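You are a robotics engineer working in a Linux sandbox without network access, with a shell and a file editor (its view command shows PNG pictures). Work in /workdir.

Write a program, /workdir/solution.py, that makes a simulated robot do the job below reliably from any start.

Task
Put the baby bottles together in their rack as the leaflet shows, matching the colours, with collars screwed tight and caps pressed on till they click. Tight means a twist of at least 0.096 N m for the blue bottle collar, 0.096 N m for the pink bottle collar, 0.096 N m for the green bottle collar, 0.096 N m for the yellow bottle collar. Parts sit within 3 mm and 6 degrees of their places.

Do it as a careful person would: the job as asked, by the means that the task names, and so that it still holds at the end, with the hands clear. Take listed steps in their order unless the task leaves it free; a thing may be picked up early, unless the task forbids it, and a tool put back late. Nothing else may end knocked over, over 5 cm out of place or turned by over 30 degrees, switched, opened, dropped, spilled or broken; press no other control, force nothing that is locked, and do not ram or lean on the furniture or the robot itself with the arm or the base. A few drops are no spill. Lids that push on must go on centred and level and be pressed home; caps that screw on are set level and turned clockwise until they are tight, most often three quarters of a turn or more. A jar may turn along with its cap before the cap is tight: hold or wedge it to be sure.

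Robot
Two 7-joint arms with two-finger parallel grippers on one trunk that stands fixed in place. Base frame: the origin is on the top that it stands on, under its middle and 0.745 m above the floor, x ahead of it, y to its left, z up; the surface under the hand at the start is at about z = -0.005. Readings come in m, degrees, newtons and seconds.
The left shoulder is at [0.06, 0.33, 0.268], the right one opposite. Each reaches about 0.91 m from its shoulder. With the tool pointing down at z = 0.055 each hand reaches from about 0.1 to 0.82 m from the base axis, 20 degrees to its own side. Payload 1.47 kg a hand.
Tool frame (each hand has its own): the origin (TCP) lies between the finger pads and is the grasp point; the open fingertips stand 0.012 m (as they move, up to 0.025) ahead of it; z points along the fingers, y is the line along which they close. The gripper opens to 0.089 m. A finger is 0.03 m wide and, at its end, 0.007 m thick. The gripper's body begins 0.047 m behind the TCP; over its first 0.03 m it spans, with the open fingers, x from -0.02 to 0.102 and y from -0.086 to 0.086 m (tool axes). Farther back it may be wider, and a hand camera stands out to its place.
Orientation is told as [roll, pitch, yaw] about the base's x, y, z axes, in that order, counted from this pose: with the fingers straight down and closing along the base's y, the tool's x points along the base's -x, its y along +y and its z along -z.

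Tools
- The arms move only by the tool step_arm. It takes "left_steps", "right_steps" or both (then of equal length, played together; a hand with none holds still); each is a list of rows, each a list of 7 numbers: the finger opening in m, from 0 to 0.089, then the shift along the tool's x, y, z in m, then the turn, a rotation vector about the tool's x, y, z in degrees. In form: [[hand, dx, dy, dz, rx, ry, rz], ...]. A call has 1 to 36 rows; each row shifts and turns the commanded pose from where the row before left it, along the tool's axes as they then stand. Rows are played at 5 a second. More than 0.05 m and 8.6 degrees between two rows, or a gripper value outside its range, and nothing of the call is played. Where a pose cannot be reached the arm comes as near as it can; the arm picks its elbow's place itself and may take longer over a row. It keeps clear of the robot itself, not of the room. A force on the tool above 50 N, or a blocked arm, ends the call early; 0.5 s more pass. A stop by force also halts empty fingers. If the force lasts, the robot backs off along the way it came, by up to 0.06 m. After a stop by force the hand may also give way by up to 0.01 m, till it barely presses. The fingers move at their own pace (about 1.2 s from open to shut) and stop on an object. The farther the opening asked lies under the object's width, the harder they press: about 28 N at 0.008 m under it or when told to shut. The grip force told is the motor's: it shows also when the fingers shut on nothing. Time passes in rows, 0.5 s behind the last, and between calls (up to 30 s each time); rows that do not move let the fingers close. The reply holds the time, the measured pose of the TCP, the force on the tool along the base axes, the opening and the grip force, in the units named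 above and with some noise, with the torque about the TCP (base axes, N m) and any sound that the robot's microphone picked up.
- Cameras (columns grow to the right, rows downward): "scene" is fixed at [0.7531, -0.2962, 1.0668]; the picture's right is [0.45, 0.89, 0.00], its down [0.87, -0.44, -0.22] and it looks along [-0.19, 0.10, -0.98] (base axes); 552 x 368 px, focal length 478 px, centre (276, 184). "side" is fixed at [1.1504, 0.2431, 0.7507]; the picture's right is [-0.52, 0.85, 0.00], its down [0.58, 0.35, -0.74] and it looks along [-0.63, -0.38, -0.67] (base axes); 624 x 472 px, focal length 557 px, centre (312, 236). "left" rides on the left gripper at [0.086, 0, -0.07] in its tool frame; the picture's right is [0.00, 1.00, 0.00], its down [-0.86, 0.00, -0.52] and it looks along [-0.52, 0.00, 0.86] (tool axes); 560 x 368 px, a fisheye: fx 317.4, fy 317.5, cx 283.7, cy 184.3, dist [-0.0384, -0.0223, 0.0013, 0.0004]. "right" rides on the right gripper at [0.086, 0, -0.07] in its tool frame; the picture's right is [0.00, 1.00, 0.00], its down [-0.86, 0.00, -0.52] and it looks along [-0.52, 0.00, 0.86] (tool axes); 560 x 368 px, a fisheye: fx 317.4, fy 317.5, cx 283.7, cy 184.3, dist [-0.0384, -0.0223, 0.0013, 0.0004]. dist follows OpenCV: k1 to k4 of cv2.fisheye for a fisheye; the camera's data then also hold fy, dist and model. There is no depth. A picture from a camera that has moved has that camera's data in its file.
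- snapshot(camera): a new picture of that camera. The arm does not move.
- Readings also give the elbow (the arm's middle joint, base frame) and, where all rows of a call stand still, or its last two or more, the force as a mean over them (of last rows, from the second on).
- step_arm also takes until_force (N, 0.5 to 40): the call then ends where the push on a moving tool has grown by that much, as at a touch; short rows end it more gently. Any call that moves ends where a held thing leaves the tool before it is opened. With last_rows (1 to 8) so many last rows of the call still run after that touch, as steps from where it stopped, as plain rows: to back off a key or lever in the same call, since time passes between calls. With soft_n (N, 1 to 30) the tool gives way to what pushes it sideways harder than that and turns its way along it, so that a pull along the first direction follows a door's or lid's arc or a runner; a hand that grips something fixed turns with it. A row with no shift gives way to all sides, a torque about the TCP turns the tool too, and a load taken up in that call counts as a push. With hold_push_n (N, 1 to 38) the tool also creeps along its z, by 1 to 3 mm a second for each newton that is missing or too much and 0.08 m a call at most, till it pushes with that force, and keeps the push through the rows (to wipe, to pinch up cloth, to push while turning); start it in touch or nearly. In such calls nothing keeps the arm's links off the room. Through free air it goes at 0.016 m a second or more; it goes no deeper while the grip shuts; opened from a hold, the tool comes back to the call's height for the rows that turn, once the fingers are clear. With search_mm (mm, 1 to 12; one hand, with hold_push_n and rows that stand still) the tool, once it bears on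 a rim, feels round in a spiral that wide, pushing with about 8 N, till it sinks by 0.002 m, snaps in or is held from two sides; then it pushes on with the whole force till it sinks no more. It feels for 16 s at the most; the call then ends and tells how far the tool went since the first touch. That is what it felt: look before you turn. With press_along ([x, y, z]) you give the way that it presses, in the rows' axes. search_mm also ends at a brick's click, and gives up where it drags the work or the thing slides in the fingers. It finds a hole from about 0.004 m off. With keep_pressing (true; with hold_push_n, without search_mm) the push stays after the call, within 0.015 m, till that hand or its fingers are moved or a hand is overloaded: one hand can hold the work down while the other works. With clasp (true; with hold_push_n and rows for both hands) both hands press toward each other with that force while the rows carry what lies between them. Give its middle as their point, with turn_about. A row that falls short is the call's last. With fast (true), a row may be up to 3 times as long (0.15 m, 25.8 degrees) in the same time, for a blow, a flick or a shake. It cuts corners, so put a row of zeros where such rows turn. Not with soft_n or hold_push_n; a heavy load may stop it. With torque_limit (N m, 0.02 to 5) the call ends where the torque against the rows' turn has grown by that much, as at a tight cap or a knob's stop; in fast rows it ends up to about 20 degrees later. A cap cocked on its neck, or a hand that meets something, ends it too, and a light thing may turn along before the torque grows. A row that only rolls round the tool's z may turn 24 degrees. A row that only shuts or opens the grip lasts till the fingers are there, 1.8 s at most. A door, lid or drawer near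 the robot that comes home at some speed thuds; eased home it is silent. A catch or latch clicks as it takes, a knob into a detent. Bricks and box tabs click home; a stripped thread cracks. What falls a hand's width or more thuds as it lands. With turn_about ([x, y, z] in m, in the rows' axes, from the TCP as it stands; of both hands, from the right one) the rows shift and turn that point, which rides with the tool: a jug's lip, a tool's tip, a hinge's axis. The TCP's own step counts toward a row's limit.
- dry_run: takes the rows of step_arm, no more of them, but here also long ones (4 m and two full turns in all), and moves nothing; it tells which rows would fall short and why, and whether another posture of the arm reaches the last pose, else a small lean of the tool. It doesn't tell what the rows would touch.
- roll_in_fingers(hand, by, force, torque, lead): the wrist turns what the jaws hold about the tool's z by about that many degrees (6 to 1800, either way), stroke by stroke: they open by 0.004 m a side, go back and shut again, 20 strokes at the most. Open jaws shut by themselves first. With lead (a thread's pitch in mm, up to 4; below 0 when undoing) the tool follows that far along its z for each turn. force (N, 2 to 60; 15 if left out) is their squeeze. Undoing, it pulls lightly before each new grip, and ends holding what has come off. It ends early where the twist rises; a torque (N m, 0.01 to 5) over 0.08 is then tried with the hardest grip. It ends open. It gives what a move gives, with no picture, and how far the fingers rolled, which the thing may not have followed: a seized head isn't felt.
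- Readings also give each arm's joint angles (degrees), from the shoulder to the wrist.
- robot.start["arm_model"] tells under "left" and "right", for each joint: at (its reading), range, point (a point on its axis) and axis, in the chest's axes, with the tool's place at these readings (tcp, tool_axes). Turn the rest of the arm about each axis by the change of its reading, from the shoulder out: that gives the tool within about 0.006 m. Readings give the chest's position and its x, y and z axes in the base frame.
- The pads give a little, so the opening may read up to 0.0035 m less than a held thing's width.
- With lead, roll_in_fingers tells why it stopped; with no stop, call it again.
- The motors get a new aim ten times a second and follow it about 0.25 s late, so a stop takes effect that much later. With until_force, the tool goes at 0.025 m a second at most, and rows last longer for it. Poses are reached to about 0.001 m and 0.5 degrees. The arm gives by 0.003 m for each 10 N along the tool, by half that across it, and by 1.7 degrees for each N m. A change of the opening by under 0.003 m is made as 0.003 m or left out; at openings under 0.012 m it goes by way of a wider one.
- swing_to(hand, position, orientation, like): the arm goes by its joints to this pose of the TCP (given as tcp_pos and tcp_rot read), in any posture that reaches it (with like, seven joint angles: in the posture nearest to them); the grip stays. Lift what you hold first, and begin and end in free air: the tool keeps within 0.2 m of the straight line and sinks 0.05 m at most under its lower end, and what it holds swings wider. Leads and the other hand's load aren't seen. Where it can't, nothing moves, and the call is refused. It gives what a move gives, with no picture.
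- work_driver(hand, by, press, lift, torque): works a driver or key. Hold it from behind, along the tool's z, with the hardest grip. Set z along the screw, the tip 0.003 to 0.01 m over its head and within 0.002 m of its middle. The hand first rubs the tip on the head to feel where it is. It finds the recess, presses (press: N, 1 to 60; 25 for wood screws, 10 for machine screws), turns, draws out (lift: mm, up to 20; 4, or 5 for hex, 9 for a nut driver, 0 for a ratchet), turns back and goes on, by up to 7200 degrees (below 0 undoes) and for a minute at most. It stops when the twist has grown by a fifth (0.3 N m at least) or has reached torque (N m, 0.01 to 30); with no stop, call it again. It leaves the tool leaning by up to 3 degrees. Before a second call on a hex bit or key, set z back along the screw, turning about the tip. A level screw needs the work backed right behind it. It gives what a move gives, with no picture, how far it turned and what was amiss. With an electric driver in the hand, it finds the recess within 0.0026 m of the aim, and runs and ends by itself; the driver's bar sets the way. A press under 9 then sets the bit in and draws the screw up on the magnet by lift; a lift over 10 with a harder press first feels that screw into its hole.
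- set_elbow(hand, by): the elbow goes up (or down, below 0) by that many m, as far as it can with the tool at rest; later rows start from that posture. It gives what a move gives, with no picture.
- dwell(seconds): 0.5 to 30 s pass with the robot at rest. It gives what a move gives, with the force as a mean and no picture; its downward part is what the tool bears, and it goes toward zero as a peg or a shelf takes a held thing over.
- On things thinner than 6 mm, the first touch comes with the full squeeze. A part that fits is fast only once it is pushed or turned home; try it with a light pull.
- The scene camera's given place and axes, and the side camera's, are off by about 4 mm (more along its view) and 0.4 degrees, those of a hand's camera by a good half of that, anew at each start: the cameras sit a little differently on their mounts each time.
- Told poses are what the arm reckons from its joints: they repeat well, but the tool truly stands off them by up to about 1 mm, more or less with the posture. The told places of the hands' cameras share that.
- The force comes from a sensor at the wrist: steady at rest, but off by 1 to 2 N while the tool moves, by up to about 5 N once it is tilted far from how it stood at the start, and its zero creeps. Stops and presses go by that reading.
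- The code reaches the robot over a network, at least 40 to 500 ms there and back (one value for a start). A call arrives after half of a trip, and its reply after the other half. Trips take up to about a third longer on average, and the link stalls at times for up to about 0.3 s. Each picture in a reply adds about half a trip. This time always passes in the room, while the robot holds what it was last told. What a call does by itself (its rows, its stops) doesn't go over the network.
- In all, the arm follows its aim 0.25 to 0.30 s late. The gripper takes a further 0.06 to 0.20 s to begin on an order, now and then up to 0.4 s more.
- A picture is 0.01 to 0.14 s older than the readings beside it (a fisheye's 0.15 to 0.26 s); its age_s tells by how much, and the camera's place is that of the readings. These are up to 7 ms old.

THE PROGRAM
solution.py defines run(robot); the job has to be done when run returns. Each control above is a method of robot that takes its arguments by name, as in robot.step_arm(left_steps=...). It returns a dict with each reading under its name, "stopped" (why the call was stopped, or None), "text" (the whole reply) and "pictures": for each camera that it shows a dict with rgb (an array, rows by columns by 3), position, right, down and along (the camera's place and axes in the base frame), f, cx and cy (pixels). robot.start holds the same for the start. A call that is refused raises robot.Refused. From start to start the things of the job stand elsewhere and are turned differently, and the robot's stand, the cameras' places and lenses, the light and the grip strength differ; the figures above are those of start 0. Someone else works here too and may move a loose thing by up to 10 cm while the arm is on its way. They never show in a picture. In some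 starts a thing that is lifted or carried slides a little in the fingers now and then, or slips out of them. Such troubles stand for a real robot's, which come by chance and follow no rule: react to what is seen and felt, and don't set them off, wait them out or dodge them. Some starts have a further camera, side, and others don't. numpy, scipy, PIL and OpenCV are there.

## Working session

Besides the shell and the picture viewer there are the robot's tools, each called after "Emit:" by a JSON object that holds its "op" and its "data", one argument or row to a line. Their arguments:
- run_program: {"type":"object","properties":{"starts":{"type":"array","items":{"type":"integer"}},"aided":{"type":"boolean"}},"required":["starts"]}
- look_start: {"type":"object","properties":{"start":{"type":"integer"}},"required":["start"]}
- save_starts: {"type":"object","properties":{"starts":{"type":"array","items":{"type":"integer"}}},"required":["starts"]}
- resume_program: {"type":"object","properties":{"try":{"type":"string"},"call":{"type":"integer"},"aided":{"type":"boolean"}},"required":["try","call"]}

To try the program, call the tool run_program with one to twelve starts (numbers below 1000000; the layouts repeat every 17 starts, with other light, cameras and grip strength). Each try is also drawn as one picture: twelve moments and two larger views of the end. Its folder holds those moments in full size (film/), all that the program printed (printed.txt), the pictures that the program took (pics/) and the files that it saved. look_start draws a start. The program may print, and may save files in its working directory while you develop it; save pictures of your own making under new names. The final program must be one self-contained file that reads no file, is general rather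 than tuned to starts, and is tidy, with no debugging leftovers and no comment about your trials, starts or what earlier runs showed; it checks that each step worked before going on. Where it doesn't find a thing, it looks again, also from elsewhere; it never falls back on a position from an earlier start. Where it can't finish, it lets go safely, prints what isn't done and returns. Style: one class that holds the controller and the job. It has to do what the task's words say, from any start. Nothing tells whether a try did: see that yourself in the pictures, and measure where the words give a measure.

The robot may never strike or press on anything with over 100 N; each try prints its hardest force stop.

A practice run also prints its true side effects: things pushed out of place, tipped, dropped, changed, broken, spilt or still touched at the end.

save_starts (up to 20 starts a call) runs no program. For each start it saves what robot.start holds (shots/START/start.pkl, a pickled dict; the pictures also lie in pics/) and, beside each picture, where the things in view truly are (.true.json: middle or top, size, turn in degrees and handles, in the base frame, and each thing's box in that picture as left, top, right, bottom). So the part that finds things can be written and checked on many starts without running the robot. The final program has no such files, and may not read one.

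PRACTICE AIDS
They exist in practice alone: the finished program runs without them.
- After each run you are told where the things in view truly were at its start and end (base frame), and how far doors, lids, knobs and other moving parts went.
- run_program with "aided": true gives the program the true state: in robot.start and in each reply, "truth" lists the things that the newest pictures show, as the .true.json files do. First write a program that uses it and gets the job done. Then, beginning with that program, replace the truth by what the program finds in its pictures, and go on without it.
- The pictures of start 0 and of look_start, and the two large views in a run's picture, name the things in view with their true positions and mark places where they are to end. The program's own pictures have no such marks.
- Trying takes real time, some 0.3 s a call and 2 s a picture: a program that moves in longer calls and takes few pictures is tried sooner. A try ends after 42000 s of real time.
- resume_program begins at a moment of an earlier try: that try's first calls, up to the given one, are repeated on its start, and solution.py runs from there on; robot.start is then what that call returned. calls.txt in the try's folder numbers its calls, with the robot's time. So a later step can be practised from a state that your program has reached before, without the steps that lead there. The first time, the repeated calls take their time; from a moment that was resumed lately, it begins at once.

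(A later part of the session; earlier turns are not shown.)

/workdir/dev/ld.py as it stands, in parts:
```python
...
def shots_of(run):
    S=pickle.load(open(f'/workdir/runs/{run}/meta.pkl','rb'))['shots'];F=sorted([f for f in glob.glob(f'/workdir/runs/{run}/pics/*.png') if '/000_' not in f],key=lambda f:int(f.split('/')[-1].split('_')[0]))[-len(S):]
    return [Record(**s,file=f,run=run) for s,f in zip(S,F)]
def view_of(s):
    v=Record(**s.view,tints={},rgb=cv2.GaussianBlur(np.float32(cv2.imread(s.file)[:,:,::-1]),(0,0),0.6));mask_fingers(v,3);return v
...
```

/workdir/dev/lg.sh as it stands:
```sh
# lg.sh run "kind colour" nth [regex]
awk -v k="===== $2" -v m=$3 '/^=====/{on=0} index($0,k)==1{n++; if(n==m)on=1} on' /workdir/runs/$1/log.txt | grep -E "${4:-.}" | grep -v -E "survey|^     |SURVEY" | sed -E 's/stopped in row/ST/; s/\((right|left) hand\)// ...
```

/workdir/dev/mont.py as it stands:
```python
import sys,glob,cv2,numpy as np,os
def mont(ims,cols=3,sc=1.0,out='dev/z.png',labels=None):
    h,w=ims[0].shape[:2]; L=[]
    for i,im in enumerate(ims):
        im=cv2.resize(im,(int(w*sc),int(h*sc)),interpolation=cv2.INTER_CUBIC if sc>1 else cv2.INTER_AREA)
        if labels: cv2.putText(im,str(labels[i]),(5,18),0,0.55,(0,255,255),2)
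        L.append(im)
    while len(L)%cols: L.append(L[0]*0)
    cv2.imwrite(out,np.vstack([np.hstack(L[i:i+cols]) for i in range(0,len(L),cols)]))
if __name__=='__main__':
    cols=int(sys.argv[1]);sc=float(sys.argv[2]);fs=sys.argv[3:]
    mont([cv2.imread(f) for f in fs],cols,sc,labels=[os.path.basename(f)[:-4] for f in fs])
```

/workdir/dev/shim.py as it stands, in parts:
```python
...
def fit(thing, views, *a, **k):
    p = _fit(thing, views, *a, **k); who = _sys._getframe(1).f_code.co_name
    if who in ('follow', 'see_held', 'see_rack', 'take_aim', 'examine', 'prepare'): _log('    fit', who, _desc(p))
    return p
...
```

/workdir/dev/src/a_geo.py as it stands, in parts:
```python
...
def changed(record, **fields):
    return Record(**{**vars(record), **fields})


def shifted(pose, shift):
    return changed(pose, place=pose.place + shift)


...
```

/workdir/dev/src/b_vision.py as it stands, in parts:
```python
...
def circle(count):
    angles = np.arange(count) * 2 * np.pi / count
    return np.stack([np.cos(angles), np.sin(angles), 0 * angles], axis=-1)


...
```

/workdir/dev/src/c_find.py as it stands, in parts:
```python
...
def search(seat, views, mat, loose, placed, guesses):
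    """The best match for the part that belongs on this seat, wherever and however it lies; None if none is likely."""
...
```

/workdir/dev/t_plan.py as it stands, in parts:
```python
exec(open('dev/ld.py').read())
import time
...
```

```bash
cd /workdir; awk 'NR%6==1' dev/mon.txt | head -20; for s in 0 1 2 3 4 6; do echo "-- $s"; grep -E "=====|MISHAP" runs/016_start$s/log.txt | grep -B1 MISHAP | grep -v '^--' | paste - - | sed 's/===== //' ; done; ls runs/016_start0 runs/016_start0/film
```

```text
nohup: failed to run command 'setsid': No such file or directory
-- 0
teat green call 245	MISHAP it does not go into its place
cap blue call 681	MISHAP it does not sit right
cap green call 786	MISHAP it does not sit right
cap green call 924	MISHAP it does not sit right
-- 1
bottle blue call 52	MISHAP it slipped out of the fingers
-- 2
collar blue call 309	MISHAP it is no longer where it was
cap green call 704	MISHAP it does not sit right
-- 3
-- 4
teat yellow call 372	MISHAP it turned in the fingers
-- 6
bottle yellow call 293	MISHAP the robot refused a move (it found no way there; nothing moved)
bottle yellow call 394	MISHAP there is no room to grip it
bottle yellow call 428	MISHAP there is no room to grip it
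bottle yellow call 453	MISHAP there is no room to grip it
bottle yellow call 478	MISHAP there is no room to grip it
bottle yellow call 503	MISHAP there is no room to grip it
teat pink call 559	MISHAP it does not sit right
teat green call 619	MISHAP it is no longer where it was
teat pink call 658	MISHAP it is no longer where it was
teat green call 693	MISHAP it is no longer where it was
teat pink call 731	MISHAP it is no longer where it was
teat green call 770	MISHAP it is no longer where it was
collar blue call 870	MISHAP it is no longer where it was
runs/016_start0:
calls.txt
film
film.png
log.txt
meta.pkl
pics
printed.txt
solution.py

runs/016_start0/film:
00_0s.png
01_54s.png
02_114s.png
03_165s.png
04_267s.png
05_407s.png
06_662s.png
07_861s.png
08_1073s.png
09_1259s.png
10_1551s.png
11_1822s.png
```

View /workdir/runs/016_start3/film.png

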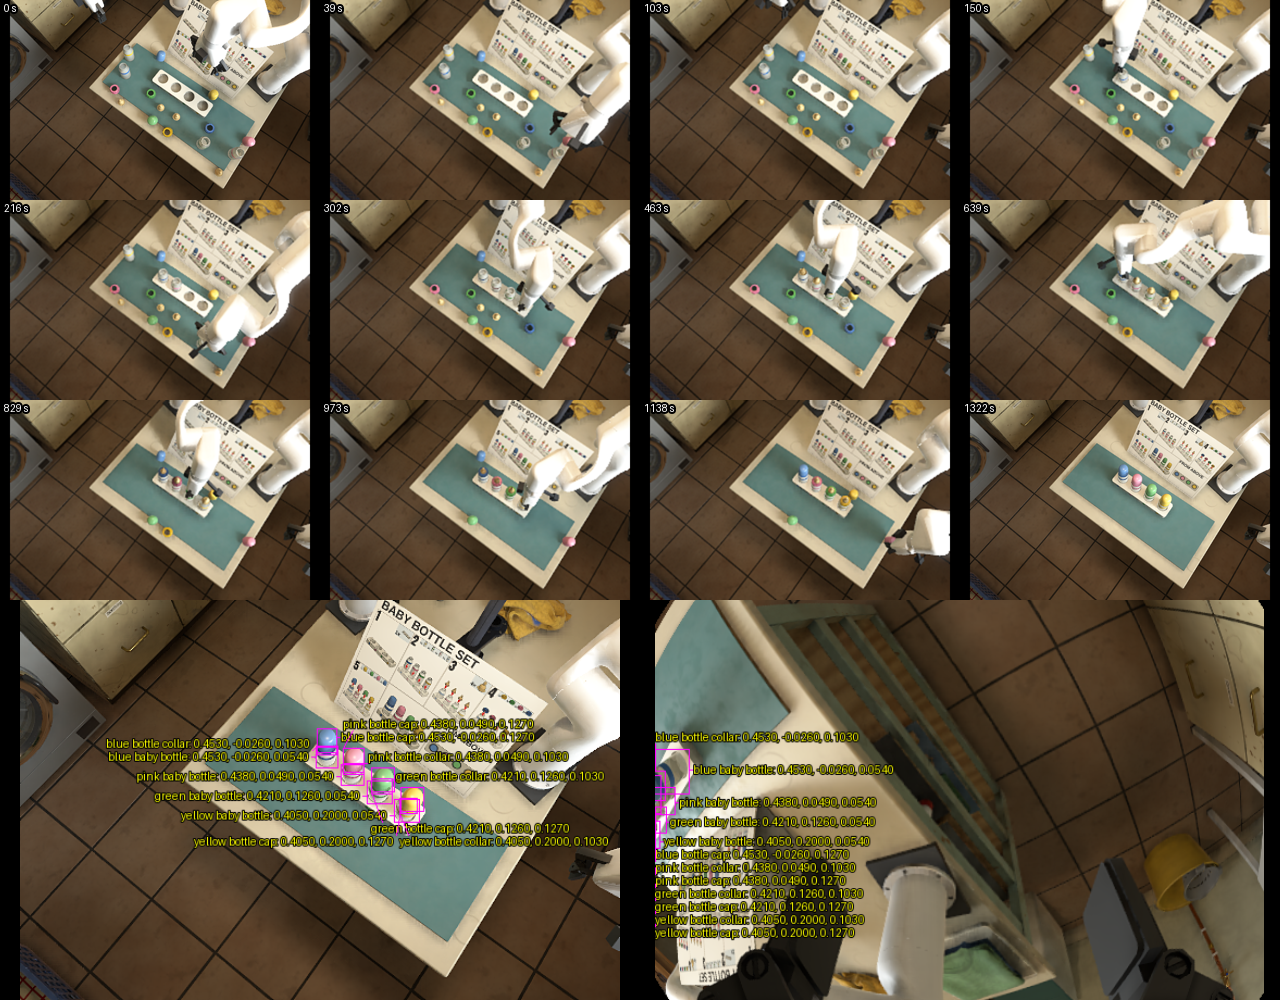

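```bash
cd /workdir; W=150 sh dev/lg.sh 016_start0 "teat green" 1 "PLAN|=> foll|pick.grip|held|take_aim|put_in\.(touch| )|put_in |MISH|aside"; echo;  W=150 sh dev/lg.sh 016_start0 "cap blue" 1 "PLAN|=> foll|pick.grip|held|take_aim|put_in|MISH|examine c"
```

```text
PLAN right teat tan [ .623 -.1509 .0252] tilt 0.0 score .82 ERR [-1. 0.1 0.2] truetilt 0 yaw -141.0 lean 0 cost 0 room .0180 direct True
246 pick.grip r [.4987 -.1514 .204] [0.1 0.0 85.7] F [0.4 0.0 -0.3] Tz -.01 w .0475 0.0 
 => follow teat tan [ .6226 -.1508 .0252] tilt 0.0 score .70 ERR [-1.4 0.2 0.2] truetilt 0 yaw -141.0
 => follow teat tan [ .6228 -.1509 .0252] tilt 0.0 score .77 ERR [-1.2 0.1 0.2] truetilt 0 yaw -141.0
 => follow teat tan [ .6228 -.151 .0252] tilt 0.0 score .77 ERR [-1.2 -0. 0.2] truetilt 0 yaw -141.0
256 pick.grip r [.6229 -.1507 .0393] [-0.1 0.0 -164.8] F [-0.3 -0.3 2.5] Tz 0.0 w .0196 12.6 
 fit see_held teat tan [ .5179 -.0758 .1999] tilt 0.2 score .55 ERR [-0.1 0.2 -0.1] truetilt 0 yaw -81.0
 fit see_held teat tan [ .5175 -.0773 .1991] tilt 2.0 score .59 ERR [-0.5 -1.3 -0.9] truetilt 0 yaw -81.0
 fit take_aim bottle green [ .5192 -.0769 .0587] tilt 0.0 score .81 ERR [-0.8 -0.9 -0.3] truetilt 0 yaw -33.0
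 fit see_held teat tan [ .5193 -.0774 .1895] tilt 0.3 score .50 ERR [-0.7 -0.4 -0.5] truetilt 0 yaw -81.0
 fit see_held teat tan [ .5196 -.0756 .192 ] tilt 13.5 score .41 ERR [-0.4 1.4 2. ] truetilt 0 yaw -81.0
 fit take_aim bottle green [ .5161 -.0847 .0587] tilt 0.0 score .29 ERR [-3.9 -8.7 -0.3] truetilt 0 yaw -33.0
267 put_in.touch.move r [.5163 -.0835 .1434] [-0.1 -0.3 -104.9] F [0.1 -0.1 0.7] Tz -.01 w .0196 12.2 ST 9 : F changed by as much as was asked
268 put_in r [.5184 -.085 .1431] [0.0 0.0 -105.1] F [-0.2 0.3 4.7] Tz -.02 w .0196 12.4 ['the right tool went since the first touch: [.0014 -.0017 -.0
 fit see_held teat tan [ .5188 -.0857 .2085] tilt 0.1 score .52 ERR [-0.2 -0.7 -1.5] truetilt 2 yaw -81.0
 fit see_held teat tan [ .5188 -.0857 .2089] tilt 2.7 score .55 ERR [-0.2 -0.7 -1.1] truetilt 2 yaw -81.0
 fit take_aim bottle green [ .5149 -.0879 .0587] tilt 0.0 score .25 ERR [ -6.1 -11.9 -0.3] truetilt 0 yaw -31.0
 fit see_held teat tan [ .5163 -.0859 .1896] tilt 0.1 score .46 ERR [-0.7 -0.9 -0.4] truetilt 2 yaw -81.0
 fit see_held teat tan [ .5159 -.0865 .1883] tilt 3.6 score .62 ERR [-1.1 -1.5 -1.7] truetilt 2 yaw -81.0
 fit take_aim bottle green [ .5149 -.0877 .0587] tilt 0.0 score .30 ERR [ -6.1 -11.7 -0.3] truetilt 0 yaw -31.0
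279 put_in.touch.move r [.5158 -.0863 .1431] [-0.1 -0.1 -105.2] F [0.3 0.1 0.9] Tz -.01 w .0196 12.4 ST 8 : F changed by as much as was asked
280 put_in r [.5166 -.0843 .1431] [0.0 -0.2 -104.4] F [0.6 -1.4 6.1] Tz -.02 w .0196 12.4 ['the right tool went since the first touch: [0.0 .0018 -.00
 fit see_held teat tan [ .5161 -.0845 .2079] tilt 0.2 score .57 ERR [-0.9 -0.5 -1.1] truetilt 2 yaw -80.0
 fit see_held teat tan [ .5162 -.0841 .2087] tilt 3.9 score .60 ERR [-0.8 -0.1 -0.3] truetilt 2 yaw -80.0
 fit take_aim bottle green [ .5146 -.0883 .0587] tilt 0.0 score .29 ERR [ -6.4 -13.3 -0.3] truetilt 0 yaw -30.0
 fit see_held teat tan [ .5159 -.0863 .1895] tilt 0.2 score .48 ERR [-1.1 -1.3 -0.5] truetilt 2 yaw -80.0
 fit see_held teat tan [ .5156 -.087 .1886] tilt 2.1 score .64 ERR [-1.4 -2. -1.4] truetilt 2 yaw -80.0
 fit take_aim bottle green [ .5149 -.0877 .0587] tilt 0.0 score .29 ERR [ -6.1 -12.7 -0.3] truetilt 0 yaw -30.0
290 put_in.touch.move r [.5166 -.0853 .1431] [-0.1 -0.3 -104.9] F [0.5 0.0 1.0] Tz -.01 w .0196 12.3 ST 9 : F changed by as much as was asked
291 put_in r [.5159 -.0865 .1432] [0.4 0.2 -105.2] F [1.0 0.5 5.5] Tz -.01 w .0196 12.4 ['the right tool went since the first touch: [-.0012 -.0013 -.
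MISHAP it does not go into its place
 fit see_held teat tan [ .5153 -.0872 .2089] tilt 0.3 score .57 ERR [-0.7 -0.2 -1.1] truetilt 3 yaw -81.0
 fit see_held teat tan [ .5166 -.0851 .2129] tilt 12.7 score .46 ERR [0.6 1.9 2.9] truetilt 3 yaw -81.0
297 free_hand.put_aside.travel r [.5592 -.3762 .2148] [-0.1 0.1 179.9] F [0.4 0.1 0.3] Tz -.01 w .0196 12.2 
298 free_hand.put_aside.move r [.5594 -.376 .0587] [0.3 -0.1 -179.8] F [0.5 0.1 0.4] Tz -.01 w .0196 11.9 
299 free_hand.put_aside.touch.move r [.5592 -.3766 .0395] [-0.2 0.0 -179.8] F [0.2 0.3 1.0] Tz -.01 w .0196 12.3 ST 16 : F changed by as much as was a
300 free_hand.put_aside.release.grip r [.5593 -.3766 .0394] [-0.2 0.0 -179.8] F [0.6 0.1 0.4] Tz -.01 w .0481 0.0 
301 free_hand.put_aside.release.move r [.5593 -.3762 .0698] [-0.2 0.0 -179.8] F [0.6 0.0 0.4] Tz -.02 w .0481 0.0 
302 free_hand.put_aside.release.withdraw.move r [.5593 -.3764 .2046] [-0.1 0.0 -179.9] F [0.5 -0.1 0.2] Tz -.02 w .0481 0.2 

PLAN right cap blue [ .39 -.465 .0237] tilt 23.6 score .91 ERR [-1. -0. 0.7] truetilt 21 yaw -26.0 lean 0 cost 3 room .0180 direct True
684 pick.grip r [.3601 -.5202 .3498] [0.1 -0.1 160.0] F [-0.4 0.1 1.1] Tz -.01 w .068 0.0 
 => follow cap blue [ .3899 -.4643 .0237] tilt 24.0 score .53 ERR [-1.1 0.7 0.7] truetilt 21 yaw -26.0
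 => follow cap blue [ .39 -.4638 .0235] tilt 22.4 score .49 ERR [-1. 1.2 0.5] truetilt 21 yaw -26.0
 => follow cap blue [ .39 -.4635 .0244] tilt 24.0 score .37 ERR [-1. 1.5 1.4] truetilt 21 yaw -26.0
694 pick.grip r [.3887 -.469 .0349] [0.5 -23.3 74.9] F [-1.5 -1.3 2.6] Tz -.06 w .0419 12.7 
697 put_in.travel r [.4803 -.2247 .2195] [0.1 0.4 -104.8] F [-0.5 -0.2 1.4] Tz -.01 w .0419 12.9 
 fit see_held cap blue [ .4803 -.2249 .2071] tilt 0.2 score .41 ERR [-0.7 0.1 0.1] truetilt 2 yaw 152.0
 fit see_held cap blue [ .4799 -.2266 .2056] tilt 10.7 score .49 ERR [-1.1 -1.6 -1.4] truetilt 2 yaw 152.0
 fit take_aim collar blue [ .4788 -.2263 .1077] tilt 0.0 score .76 ERR [-1.2 0.7 0.7] truetilt 0 yaw 133.0
700 put_in.move r [.4794 -.2254 .2104] [-0.3 1.0 -104.9] F [-0.4 0.0 1.4] Tz -.01 w .0419 12.6 
 fit see_held cap blue [ .4796 -.2251 .1982] tilt 0.5 score .38 ERR [-0.4 0.9 0.2] truetilt 3 yaw 152.0
 fit see_held cap blue [ .4789 -.2274 .1956] tilt 12.6 score .51 ERR [-1.1 -1.4 -2.4] truetilt 3 yaw 152.0
 fit take_aim collar blue [ .4789 -.2262 .1077] tilt 0.0 score .81 ERR [-1.1 0.8 0.7] truetilt 0 yaw 133.0
703 put_in.move r [.479 -.2248 .1953] [0.1 0.4 -104.9] F [-0.3 -0.1 1.4] Tz -.01 w .0419 12.2 
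704 put_in.move r [.479 -.2261 .1576] [0.1 0.4 -104.9] F [-0.6 -0.1 1.5] Tz -.01 w .0445 19.1 
705 put_in.touch.move r [.4799 -.2248 .1498] [0.2 0.8 -105.0] F [-0.5 -0.2 1.4] Tz -.01 w .0445 16.6 ST 9 : F changed by as much as was asked
706 put_in r [.4819 -.225 .1453] [0.1 1.3 -103.7] F [-1.5 -0.2 6.5] Tz -.01 w .0445 16.8 ['the right tool went since the first touch: [.0016 .0003 -.0
707 put_in.ease.move r [.4817 -.2253 .1456] [0.0 1.2 -104.7] F [-0.8 -0.2 1.8] Tz -.01 w .0445 17.1 
708 put_in.release.grip r [.4818 -.2252 .145] [0.0 1.2 -104.7] F [-0.6 -0.1 1.5] Tz -.01 w .0576 0.0 
709 put_in.release.move r [.4822 -.2251 .1751] [0.0 1.2 -104.7] F [-0.5 -0.1 1.5] Tz -.02 w .0576 0.1 
710 put_in.release.withdraw.move r [.4818 -.2252 .2043] [0.0 1.2 -104.7] F [-0.5 -0.1 1.6] Tz -.01 w .0576 0.1 
 fit examine cap blue [ .4809 -.2249 .1334] tilt 8.1 score .68 ERR [-0.1 1.1 0.4] truetilt 0 yaw 149.0
MISHAP it does not sit right
```

```bash
cd /workdir; for a in '0 green 1' '0 green 2' '2 green 1'; do set -- $a; W=150 sh dev/lg.sh 016_start$1 "cap $2" $3 "PLAN|=> foll|held|take_aim|put_in\.(touch|move| )|put_in |MISH|examine c"; echo; done
```

```text
PLAN right cap green [ .5625 -.4757 .0252] tilt 0.0 score .90 ERR [-0.5 0.3 0.2] truetilt 0 yaw -19.0 lean 0 cost 0 room .0180 direct True
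 => follow cap green [ .562 -.4752 .0252] tilt 0.0 score .85 ERR [-1. 0.8 0.2] truetilt 0 yaw -19.0
 => follow cap green [ .5619 -.4751 .0252] tilt 0.0 score .80 ERR [-1.1 0.9 0.2] truetilt 0 yaw -19.0
 => follow cap green [ .562 -.4753 .0252] tilt 0.0 score .73 ERR [-1. 0.7 0.2] truetilt 0 yaw -19.0
 fit see_held cap green [ .52 -.076 .2085] tilt 0.3 score .77 ERR [-1. -0. 0.5] truetilt 0 yaw 71.0
 fit see_held cap green [ .52 -.0758 .2087] tilt 0.3 score .76 ERR [-1. 0.2 0.7] truetilt 0 yaw 71.0
 fit take_aim collar green [ .5203 -.0744 .1077] tilt 0.0 score .77 ERR [-0.7 -0.4 0.7] truetilt 0 yaw -107.0
803 put_in.move r [.5193 -.0731 .2103] [-0.2 0.0 -104.7] F [-0.3 0.0 1.7] Tz -.01 w .0428 14.9 
 fit see_held cap green [ .5198 -.072 .1979] tilt 0.3 score .74 ERR [-0.2 0. -0.1] truetilt 0 yaw 72.0
 fit see_held cap green [ .5198 -.072 .1981] tilt 1.6 score .74 ERR [-0.2 -0. 0.1] truetilt 0 yaw 72.0
 fit take_aim collar green [ .5205 -.0744 .1077] tilt 0.0 score .84 ERR [-0.5 -0.4 0.7] truetilt 0 yaw -107.0
806 put_in.move r [.5205 -.0748 .1962] [-0.3 -0.5 -104.8] F [-0.1 -0.1 1.6] Tz 0.0 w .0428 14.4 
807 put_in.move r [.5203 -.0752 .1585] [0.2 -0.2 -104.8] F [-0.2 -0.1 2.0] Tz -.01 w .0455 19.4 
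808 put_in.touch.move r [.5206 -.0752 .1454] [0.1 -0.2 -104.8] F [-0.7 -0.2 2.7] Tz -.01 w .0455 19.3 ST 13 : F changed by as much as was asked
 fit examine cap green [ .5214 -.0732 .1329] tilt 5.3 score .74 ERR [-0.6 0.8 -0.1] truetilt 0 yaw 71.0
MISHAP it does not sit right

PLAN right cap green [ .5211 -.0741 .1335] tilt 2.5 score .71 ERR [-0.9 -0.1 0.5] truetilt 0 yaw 71.0 lean 0 cost 4 room .0167 direct True
 => follow cap green [ .5219 -.0735 .1333] tilt 4.0 score .68 ERR [-0.1 0.5 0.3] truetilt 0 yaw 71.0
 => follow cap green [ .5219 -.0735 .1332] tilt 5.0 score .71 ERR [-0.1 0.5 0.2] truetilt 0 yaw 71.0
 => follow cap green [ .5218 -.0737 .1333] tilt 4.0 score .62 ERR [-0.2 0.3 0.3] truetilt 0 yaw 71.0
 fit see_held cap green [ .5183 -.076 .2089] tilt 0.2 score .69 ERR [ 0.3 -0. 0.9] truetilt 4 yaw 114.0
 fit see_held cap green [ .5185 -.0755 .2091] tilt 3.7 score .72 ERR [0.5 0.5 1.1] truetilt 4 yaw 114.0
 fit take_aim collar green [ .5208 -.0743 .1077] tilt 0.0 score .77 ERR [-1.2 -0.3 0.7] truetilt 0 yaw -106.0
941 put_in.move r [.5212 -.0742 .2097] [0.1 -1.3 -110.0] F [-0.1 -0.2 1.6] Tz -.01 w .0445 16.7 
 fit see_held cap green [ .5205 -.0763 .1989] tilt 0.2 score .73 ERR [-0.5 -0.3 0.9] truetilt 4 yaw 114.0
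 fit see_held cap green [ .5206 -.0762 .1986] tilt 2.4 score .76 ERR [-0.4 -0.2 0.6] truetilt 4 yaw 114.0
 fit take_aim collar green [ .5208 -.0741 .1077] tilt 0.0 score .86 ERR [-1.2 -0.1 0.7] truetilt 0 yaw -106.0
944 put_in.move r [.5208 -.0721 .1947] [-0.2 -0.8 -109.9] F [-0.2 -0.3 1.6] Tz -.01 w .0445 16.6 
945 put_in.move r [.5216 -.0738 .1578] [-0.3 -1.3 -110.0] F [-0.1 -0.2 1.6] Tz -.01 w .0445 17.3 
946 put_in.touch.move r [.5226 -.0724 .1501] [0.2 -1.4 -110.0] F [-0.1 -0.3 1.7] Tz -.01 w .0445 16.5 ST 9 : F changed by as much as was asked
947 put_in r [.522 -.0725 .1443] [-0.1 -0.8 -109.9] F [0.0 0.1 6.2] Tz -.01 w .0445 17.1 ['the right tool went since the first touch: [-.0009 -.0003 -
 fit examine cap green [ .5209 -.0745 .1331] tilt 7.4 score .67 ERR [-0.1 0.5 0.1] truetilt 0 yaw 114.0
MISHAP it does not sit right

PLAN right cap green [ .4066 -.2884 .0285] tilt 0.0 score .90 ERR [ 0.6 -0.4 -0.5] truetilt 0 yaw 108.0 lean 0 cost 2 room .0180 direct True
 => follow cap green [ .4058 -.2884 .0285] tilt 0.0 score .85 ERR [-0.2 -0.4 -0.5] truetilt 0 yaw 108.0
 => follow cap green [ .4059 -.2886 .0285] tilt 0.0 score .81 ERR [-0.1 -0.6 -0.5] truetilt 0 yaw 108.0
 => follow cap green [ .4057 -.2884 .0285] tilt 0.0 score .76 ERR [-0.3 -0.4 -0.5] truetilt 0 yaw 108.0
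 fit see_held cap green [.4514 .081 .2123] tilt 0.1 score .65 ERR [ 0.4 -0. 1.3] truetilt 0 yaw -153.0
 fit see_held cap green [.4513 .0817 .213 ] tilt 1.3 score .72 ERR [0.3 0.7 2. ] truetilt 0 yaw -153.0
 fit take_aim collar green [.4517 .082 .111 ] tilt 0.0 score .84 ERR [-0.3 -0. 1. ] truetilt 0 yaw -143.0
723 put_in.move r [.451 .0829 .2137] [-0.1 0.0 -80.0] F [-0.4 -0.3 0.4] Tz -.02 w .0425 13.1 
 fit see_held cap green [.4513 .0819 .2024] tilt 0.1 score .51 ERR [-0.7 -0.1 0.4] truetilt 0 yaw -153.0
 fit see_held cap green [.4513 .0827 .2035] tilt 0.3 score .62 ERR [-0.7 0.7 1.5] truetilt 0 yaw -153.0
 fit take_aim collar green [.4516 .0818 .111 ] tilt 0.0 score .85 ERR [-0.4 -0.2 1. ] truetilt 0 yaw -143.0
726 put_in.move r [.452 .0826 .1992] [0.0 0.1 -80.0] F [-0.4 -0.3 0.4] Tz -.01 w .0425 13.4 
727 put_in.move r [.451 .083 .1616] [0.0 0.1 -80.0] F [-0.3 0.4 0.2] Tz -.02 w .0448 24.9 
728 put_in.touch.move r [.4519 .0827 .148] [0.0 0.1 -80.0] F [-0.5 -0.4 1.2] Tz -.02 w .0448 25.2 ST 13 : F changed by as much as was asked
 fit examine cap green [.4517 .0835 .1371] tilt 8.3 score .71 ERR [-0.3 1.5 1.1] truetilt 0 yaw -153.0
MISHAP it does not sit right
```

```bash
cd /workdir; cat > dev/st_rack.py <<'E'
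import re,sys,glob,numpy as np
for d in sys.argv[1:]:
    L=open(d+'/log.txt').read().split('\n');job=None;R=[];A={}
    for l in L:
        if l.startswith('====='): job=l.split()[1:3]
        m=re.search(r'fit see_rack rack\s+\[(.*?)\].*score (\S+) yaw (\S+)',l)
        if m: R.append((job,np.array(m[1].split(),float),float(m[2]),float(m[3])))
        m=re.search(r'fit take_aim .*score (\S+)(?: ERR \[(.*?)\])?',l)
        if m: A.setdefault(job[0],[]).append(f"{float(m[1])*100:.0f}"+(f"/{np.hypot(*np.array(m[2].split(),float)[:2]):.1f}" if m[2] else ''))
    med=np.median([r[1] for r in R],axis=0);print(d)
    print('  near',' '.join(f"{r[0][0][:2]}{r[2]*100:.0f}"+(f"({np.linalg.norm(r[1]-med)*1000:.0f})" if np.linalg.norm(r[1]-med)>.0025 else '') for r in R[::2]))
    for k,a in A.items(): print('  ',k,' '.join(a))
E
python dev/st_rack.py runs/016_start{0,1,2,3,4,6}
```

```text
runs/016_start0
  near 
   teat 85/0.5 86/0.5 83/1.1 82/1.4 81/1.2 29/9.5 25/13.4 30/13.2 29/14.8 29/14.1 79/0.9 80/0.8 80/1.4 81/1.2
   collar 32/2.2 31/1.9 52/0.7 52/0.8 50/0.7 39/1.2 44/3.4 39/3.4
   cap 76/1.4 81/1.4 84/0.9 84/0.8 77/0.8 84/0.6 81/0.9 81/0.9 73/0.9 82/0.8 77/1.2 86/1.2 85/0.5 87/0.3
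runs/016_start1
  near 
   teat 82/0.9 82/0.9 85/0.5 84/0.5 85/0.8 85/0.5 79/0.1 81/0.2
   collar 51/0.4 55/0.1 59/0.5 60/0.7 59/0.2 57/0.3 58/0.7 64/0.2
   cap 87/0.9 86/0.6 72/0.4 72/0.4 85/0.9 85/0.9 74/0.6 72/0.6
runs/016_start2
  near 
   teat 76/0.2 79/0.3 82/0.7 83/0.5 82/0.2 75/0.3 81/0.8 84/0.6
   collar 51/0.2 53/0.1 55/0.9 57/0.6 56/0.6 59/0.5 51/0.6 54/0.9
   cap 82/0.8 79/0.6 85/0.2 84/0.3 84/0.3 85/0.4 85/1.1 87/0.8 86/0.7 88/0.6
runs/016_start3
  near 
   teat 79/0.2 79/0.4 80/0.6 79/0.6 82/0.3 81/0.5 80/0.4 81/0.6
   collar 52/0.2 51/0.2 62/0.7 64/0.6 60/0.4 58/0.8 59/0.8 62/0.6
   cap 85/0.1 86/0.4 76/0.4 79/0.3 75/0.5 76/0.5 75/0.5 77/0.6
runs/016_start4
  near 
   teat 62/0.4 68/0.1 82/1.0 84/0.6 75/0.4 78/0.6 86/0.4 81/0.6 82/0.6
   collar 55/0.5 58/0.3 48/0.3 52/0.4 40/0.2 46/0.2 56/1.2 55/0.9
   cap 79/0.5 79/0.2 84/1.0 87/0.7 80/0.2 83/0.2 87/0.2 87/0.1
runs/016_start6
  near 
   teat 84/1.5 84/1.6 82/0.2 81/0.3 77/0.6 62/0.7 76/0.4 79/0.3
   collar 63/0.9 61/0.8 65/1.6 65/1.5 46/0.6 49/0.6
   cap 75/1.7 80/1.9 82/0.7 81/0.6 84/1.3 85/1.4
numpy/_core/fromnumeric.py:3860: RuntimeWarning: Mean of empty slice.
  return _methods._mean(a, axis=axis, dtype=dtype,
numpy/_core/_methods.py:144: RuntimeWarning: invalid value encountered in scalar divide
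  ret = ret.dtype.type(ret / rcount)
```

```bash
cd /workdir; export OMP_NUM_THREADS=1 OPENBLAS_NUM_THREADS=1; cat > dev/t_rack.py <<'E'
exec(open('dev/ld.py').read())
rng=np.random.default_rng(0)
for run in sys.argv[1:]:
    S=shots_of(run);med=np.median([s.rack.place for s in S if s.rack],axis=0);o=[];bad=[];sc=[]
    for i,s in enumerate(S):
        if s.where.endswith('take_aim'): V=[view_of(s)]
        elif s.where=='examine' and S[i-1].where=='examine': V=[view_of(S[i-1]),view_of(s)]
        else: continue
        r0=changed(s.rack,place=med);n,f=(fit(r0,V,(0.005,0.005,0,0,0,2),R,s.parts) for R in ((4,3,2,2),(16,10,6,3,2,2)));sc.append(n.score)
        dn,df,d0=(np.linalg.norm(x.place-med)*1000 for x in (n,f,s.rack))
        if dn>2.2 or d0>2.5 or n.score<.5 or (df>3 and f.score>n.score-.05): o.append(f'{s.n} {s.job[0][:3]} {len(V)} was {d0:.1f} near {n.score:.2f}/{dn:.1f} far {f.score:.2f}/{df:.1f}')
        bad.append(fit(shifted(r0,circle(16)[rng.integers(16)]*rng.uniform(.015,.1)),V,(0.005,0.005,0,0,0,2),(4,3,2,2),s.parts).score)
    print(run,'scores',np.percentile(sc,[0,10,50]).round(2),'displaced',np.percentile(bad,[50,90,100]).round(2));print('  '+'\n  '.join(o))
E
python dev/t_rack.py 016_start{0,1,2,3,4,6}
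```

```text
016_start0 scores [0.52 0.67 0.79] displaced [0.24 0.46 0.77]
  199 tea 1 was 1.4 near 0.52/2.3 far 0.47/1.4
  202 tea 1 was 1.3 near 0.56/3.8 far 0.56/3.9
  214 tea 2 was 3.8 near 0.78/1.4 far 0.78/1.4
  264 tea 1 was 1.6 near 0.69/1.2 far 0.82/9.2
  273 tea 1 was 9.2 near 0.73/0.8 far 0.84/0.7
  276 tea 1 was 10.4 near 0.73/0.7 far 0.73/0.7
  284 tea 1 was 11.6 near 0.71/0.7 far 0.72/10.3
  287 tea 1 was 10.4 near 0.73/0.6 far 0.75/10.9
  391 tea 2 was 2.0 near 0.83/2.3 far 0.80/7.4
  551 col 1 was 0.3 near 0.67/0.7 far 0.66/16.3
  554 col 1 was 0.6 near 0.67/1.7 far 0.66/18.1
  568 col 2 was 1.6 near 0.81/2.0 far 0.79/10.0
  802 cap 1 was 0.7 near 0.74/3.1 far 0.77/11.4
  805 cap 1 was 3.2 near 0.81/0.1 far 0.81/0.1
  817 cap 2 was 3.4 near 0.79/1.4 far 0.77/16.5
  876 cap 2 was 0.2 near 0.65/0.1 far 0.80/4.2
  901 cap 1 was 4.3 near 0.73/0.2 far 0.73/0.2
  904 cap 1 was 4.3 near 0.71/0.1 far 0.71/0.1
  916 cap 2 was 4.3 near 0.74/0.2 far 0.74/0.2
  940 cap 1 was 0.2 near 0.67/5.6 far 0.63/3.4
  943 cap 1 was 5.7 near 0.77/0.1 far 0.77/0.1
  957 cap 2 was 5.3 near 0.77/1.3 far 0.77/7.5
016_start1 scores [0.7  0.76 0.83] displaced [0.2  0.29 0.33]
  265 tea 1 was 0.2 near 0.85/0.8 far 0.85/9.2
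  426 col 1 was 0.3 near 0.82/1.1 far 0.84/9.5
  507 col 2 was 1.6 near 0.82/1.5 far 0.80/11.6
  707 cap 1 was 1.8 near 0.73/2.4 far 0.71/2.6
  710 cap 1 was 2.4 near 0.79/0.6 far 0.79/8.8
  722 cap 2 was 2.4 near 0.79/1.3 far 0.75/16.2
016_start2 scores [0.56 0.75 0.83] displaced [0.16 0.25 0.69]
  360 col 1 was 0.5 near 0.68/2.0 far 0.74/12.7
  442 col 2 was 1.7 near 0.78/1.1 far 0.74/9.7
  638 cap 1 was 1.1 near 0.56/2.3 far 0.56/2.3
  737 cap 2 was 1.0 near 0.77/0.7 far 0.77/13.3
016_start3 scores [0.71 0.76 0.83] displaced [0.14 0.23 0.75]
  199 tea 1 was 0.1 near 0.82/1.0 far 0.79/8.7
  202 tea 1 was 1.0 near 0.80/0.9 far 0.77/9.5
  664 cap 2 was 0.8 near 0.82/1.4 far 0.78/8.6
016_start4 scores [0.67 0.75 0.82] displaced [0.11 0.27 0.84]
  357 tea 1 was 0.6 near 0.76/1.9 far 0.83/8.0
  390 tea 1 was 1.0 near 0.67/1.5 far 0.65/5.0
  607 col 1 was 0.7 near 0.73/2.0 far 0.81/8.2
016_start6 scores [0.65 0.76 0.85] displaced [0.18 0.26 0.8 ]
  212 bot 1 was 1.6 near 0.92/2.3 far 0.92/2.3
  215 bot 1 was 2.3 near 0.89/2.7 far 0.89/2.7
  227 bot 2 was 2.7 near 0.93/2.0 far 0.93/2.0
  243 bot 1 was 2.0 near 0.92/2.5 far 0.92/2.5
  246 bot 1 was 2.5 near 0.90/2.7 far 0.90/2.7
  260 bot 2 was 2.7 near 0.90/0.3 far 0.90/0.3
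  1203 cap 1 was 1.4 near 0.80/3.0 far 0.77/3.0
  1206 cap 1 was 2.9 near 0.76/3.5 far 0.79/0.6
  1218 cap 2 was 3.7 near 0.81/0.7 far 0.75/7.8
```

```bash
cd /workdir; W=200 sh dev/lg.sh 016_start1 "bottle blue" 1 "PLAN|^[0-9]|MISH"; W=200 sh dev/lg.sh 016_start1 "bottle blue" 2 "PLAN"; echo; W=150 sh dev/lg.sh 016_start2 "collar blue" 1 "PLAN|foll|^[0-9]|MISH"; W=200 sh dev/lg.sh 016_start2 "collar blue" 2 "PLAN"; echo;  W=150 sh dev/lg.sh 016_start4 "teat yellow" 1 "PLAN|=> foll|held|^[0-9]|MISH"; echo; W=150 sh dev/lg.sh 016_start6 "collar blue" 1 "PLAN|foll|^[0-9]|MISH"; W=200 sh dev/lg.sh 016_start6 "collar blue" 2 "PLAN"
```

```text
PLAN right bottle blue [ .501 -.4071 .053 ] tilt 0.0 score .86 ERR [ 0. -0.1 0. ] truetilt 0 yaw -129.0 lean 0 cost 0 room .0180 direct True
53 pick.grip r [.3498 -.3564 .3405] [-0.1 10.1 170.4] F [-0.2 -0.1 -0.1] Tz 0.0 w .0722 0.0 
54 pick.travel r [.5014 -.4074 .2171] [0.0 0.0 165.1] F [-0.1 0.1 -0.2] Tz -.01 w .0722 0.0 
57 pick.approach.move r [.5007 -.407 .1367] [0.0 0.1 165.1] F [-0.4 -0.1 -0.1] Tz 0.0 w .0722 0.1 
60 pick.approach.move r [.5004 -.4063 .0773] [0.0 -0.1 164.9] F [-0.1 0.0 -0.1] Tz 0.0 w .0722 0.1 
63 pick.grip r [.5003 -.4064 .0774] [0.0 -0.1 164.9] F [-0.2 -0.2 0.1] Tz 0.0 w .0495 19.9 
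64 pick.move r [.5004 -.4064 .0972] [0.0 -0.1 164.9] F [-0.3 0.0 -0.4] Tz 0.0 w .0495 20.2 
65 pick.move r [.5006 -.4067 .2176] [0.0 0.0 164.9] F [0.1 -0.2 -0.2] Tz -.01 w .0402 0.0 ST 5 : the held thing left the tool
MISHAP it slipped out of the fingers
66 free_hand.grip r [.5007 -.4067 .2176] [0.0 0.0 164.9] F [-0.2 -0.2 -0.1] Tz 0.0 w .0519 0.1 
PLAN right bottle blue [ .5023 -.4072 .053 ] tilt 0.0 score .88 ERR [ 0.3 -0.2 0. ] truetilt 0 yaw -113.0 lean 0 cost 2 room .0180 direct True

PLAN left collar blue [.5375 .2206 .017 ] tilt 0.0 score .89 ERR [-0.5 -0.4 -0. ] truetilt 0 yaw 20.0 lean 0 cost 0 room .0180 direct True
310 pick.grip l [.4411 .1586 .207] [0.2 -0.1 -92.8] F [-0.4 0.7 0.3] Tz -.01 w .0691 0.1 
311 pick.travel l [.5372 .2205 .209] [0.1 0.0 165.1] F [-0.1 1.0 0.3] Tz .01 w .0691 0.0 
 fit follow collar blue [.5381 .2206 .017 ] tilt 0.0 score .88 ERR [ 0.1 -0.4 -0. ] truetilt 0 yaw 20.0
 fit follow collar blue [.5375 .221 .0159] tilt 0.8 score .87 ERR [-0.5 -0. -1.1] truetilt 0 yaw 20.0
 fit follow collar blue [.5381 .2206 .017 ] tilt 0.0 score .88 ERR [ 0.1 -0.4 -0. ] truetilt 0 yaw 20.0
 => follow collar blue [.5381 .2206 .017 ] tilt 0.0 score .88 ERR [ 0.1 -0.4 -0. ] truetilt 0 yaw 20.0
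314 pick.approach.move l [.5384 .2209 .0943] [0.1 0.0 164.7] F [0.0 0.3 0.4] Tz 0.0 w .0691 0.1 
 fit follow collar blue [.5396 .2213 .017 ] tilt 0.0 score .02 ERR [-18.4 -50.7 -0. ] truetilt 0 yaw 22.0
MISHAP it is no longer where it was
317 free_hand.grip l [.5384 .2208 .0942] [0.1 0.0 164.7] F [-0.1 0.4 0.2] Tz 0.0 w .0812 0.2 
318 free_hand.withdraw.move l [.5383 .2212 .2071] [0.1 0.0 164.7] F [-0.1 0.5 0.3] Tz 0.0 w .0812 0.0 
PLAN left collar blue [.5583 .2722 .017 ] tilt 0.0 score .91 ERR [-0.7 0.2 -0. ] truetilt 0 yaw 22.0 lean 0 cost 2 room .0180 direct True

PLAN left teat tan [.5867 .3433 .0243] tilt 21.3 score .78 ERR [-1.3 -5.7 3.3] truetilt 0 yaw -74.0 lean 0 cost 5 room .0180 direct True
373 pick.use.park.grip r [.474 .0672 .2005] [0.0 -0.2 106.6] F [0.1 0.0 0.7] Tz -.01 w .0887 0.0 
374 pick.use.park.travel r [.3602 -.5203 .3501] [0.0 -0.1 159.9] F [0.1 0.0 0.8] Tz -.02 w .0887 0.1 
375 pick.grip l [.3603 .5202 .3498] [0.1 0.1 -159.9] F [-0.5 0.6 1.3] Tz .01 w .0476 0.1 
376 pick.travel l [.5832 .3052 .2114] [2.4 -21.2 73.5] F [-0.5 0.0 1.7] Tz -.01 w .0476 0.1 
 => follow teat tan [.5867 .3448 .024 ] tilt 16.5 score .54 ERR [-1.3 -4.2 3. ] truetilt 0 yaw -74.0
379 pick.approach.move l [.5849 .3282 .095] [2.2 -21.2 73.4] F [-0.6 0.0 1.3] Tz -.01 w .0476 0.0 
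 => follow teat tan [.5879 .3492 .0212] tilt 0.0 score .76 ERR [-0.1 0.2 0.2] truetilt 0 yaw -74.0
382 pick.approach.move l [.5866 .3423 .0324] [2.2 -21.2 73.9] F [-0.3 -0.3 1.4] Tz 0.0 w .0476 0.0 
 => follow teat tan [.5878 .3492 .0212] tilt 0.0 score .67 ERR [-0.2 0.2 0.2] truetilt 0 yaw -74.0
385 pick.grip l [.5869 .3422 .0347] [2.1 -21.2 73.9] F [-1.6 0.0 6.1] Tz -.01 w .02 11.9 
386 pick.move l [.586 .3383 .0523] [2.2 -21.2 73.8] F [-0.4 -0.1 1.7] Tz -.01 w .0197 10.2 
387 pick.move l [.5821 .305 .2112] [2.2 -21.2 73.8] F [-0.4 0.0 1.7] Tz -.01 w .0197 10.7 
388 put_in.travel l [.4671 .1348 .2102] [-0.1 -21.2 104.5] F [-0.5 -0.3 1.4] Tz -.02 w .0197 10.7 
 fit see_held teat tan [.4659 .1423 .1968] tilt 0.1 score .36 ERR [-2.1 -0.7 -0.2] truetilt 1 yaw -47.0
 fit see_held teat tan [.4659 .1421 .1968] tilt 20.3 score .57 ERR [-2.1 -0.9 -0.2] truetilt 1 yaw -47.0
MISHAP it turned in the fingers
391 free_hand.withdraw.move l [.4678 .1352 .2122] [-0.1 -21.2 104.4] F [-0.5 -0.3 1.7] Tz -.03 w .0197 10.6 
 fit see_held teat tan [.466 .1421 .1987] tilt 20.3 score .51 ERR [-2. -0.9 -0.3] truetilt 1 yaw -47.0
 fit see_held teat tan [.4661 .1419 .1988] tilt 21.4 score .53 ERR [-1.9 -1.1 -0.2] truetilt 1 yaw -47.0
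394 free_hand.put_aside.travel l [.5618 .3375 .2111] [0.1 -0.8 -180.0] F [-0.5 0.5 1.3] Tz .01 w .0197 10.4 
395 free_hand.put_aside.move l [.5604 .3367 .0567] [0.1 -0.8 180.0] F [-0.4 0.6 1.3] Tz .02 w .0197 10.3 
396 free_hand.put_aside.touch.move l [.5612 .3368 .0388] [-0.4 -0.9 180.0] F [-0.5 0.7 1.8] Tz .01 w .0197 10.5 ST 15 : F changed by as much as was as
397 free_hand.put_aside.release.grip l [.5612 .3368 .0388] [-0.4 -0.9 180.0] F [-0.4 0.6 1.5] Tz .01 w .0481 0.1 
398 free_hand.put_aside.release.move l [.561 .3368 .0686] [-0.4 -0.9 180.0] F [-0.3 0.8 1.3] Tz .02 w .0481 0.1 
399 free_hand.put_aside.release.withdraw.move l [.562 .3368 .2003] [-0.4 -0.9 180.0] F [-0.5 0.6 1.2] Tz .02 w .0481 0.0 

PLAN left collar blue [.6341 .2516 .0096] tilt 0.0 score .92 ERR [ 0.1 -0.4 -0.4] truetilt 0 yaw 141.0 lean 0 cost 0 room .0171 direct True
871 pick.grip l [.5005 .0802 .1997] [0.0 -0.1 -96.4] F [0.8 -0.8 -0.1] Tz .02 w .0688 0.0 
872 pick.travel l [.6343 .2513 .2011] [0.1 -0.2 -180.0] F [0.8 -1.0 -0.2] Tz .01 w .0688 0.0 
 fit follow collar blue [.6339 .2515 .0096] tilt 0.0 score .86 ERR [-0.1 -0.5 -0.4] truetilt 0 yaw 141.0
 fit follow collar blue [.634 .2515 .0097] tilt 0.4 score .92 ERR [-0. -0.5 -0.3] truetilt 0 yaw 141.0
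 fit follow collar blue [.6339 .2515 .0096] tilt 0.0 score .86 ERR [-0.1 -0.5 -0.4] truetilt 0 yaw 141.0
 => follow collar blue [.6339 .2515 .0096] tilt 0.0 score .86 ERR [-0.1 -0.5 -0.4] truetilt 0 yaw 141.0
875 pick.approach.move l [.6343 .2517 .0869] [-0.3 0.4 -179.9] F [1.0 -0.8 -0.3] Tz .02 w .0688 0.1 
 fit follow collar blue [.6338 .2515 .0096] tilt 0.0 score .81 ERR [-0.2 -0.5 -0.4] truetilt 0 yaw 141.0
 fit follow collar blue [.634 .2515 .0099] tilt 0.8 score .92 ERR [-0. -0.5 -0.1] truetilt 0 yaw 141.0
 fit follow collar blue [.6338 .2515 .0096] tilt 0.0 score .86 ERR [-0.2 -0.5 -0.4] truetilt 0 yaw 141.0
 => follow collar blue [.6338 .2515 .0096] tilt 0.0 score .86 ERR [-0.2 -0.5 -0.4] truetilt 0 yaw 141.0
878 pick.approach.move l [.633 .2516 .0269] [0.1 -0.2 -179.9] F [0.6 -0.7 0.1] Tz 0.0 w .0688 0.1 
 fit follow collar blue [.6326 .2503 .0096] tilt 0.0 score .05 ERR [70.6 -1.7 -0.4] truetilt 0 yaw 141.0
MISHAP it is no longer where it was
881 free_hand.grip l [.6331 .2516 .0269] [0.1 -0.2 -179.9] F [0.8 -0.8 0.1] Tz .01 w .0808 0.1 
882 free_hand.withdraw.move l [.6333 .2521 .2005] [0.1 -0.2 -179.9] F [0.8 -0.7 -0.1] Tz 0.0 w .0808 0.0 
PLAN left collar blue [.5628 .252 .0096] tilt 0.0 score .92 ERR [ 0.8 -0. -0.4] truetilt 0 yaw 141.0 lean 0 cost 3 room .0161 direct True
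```

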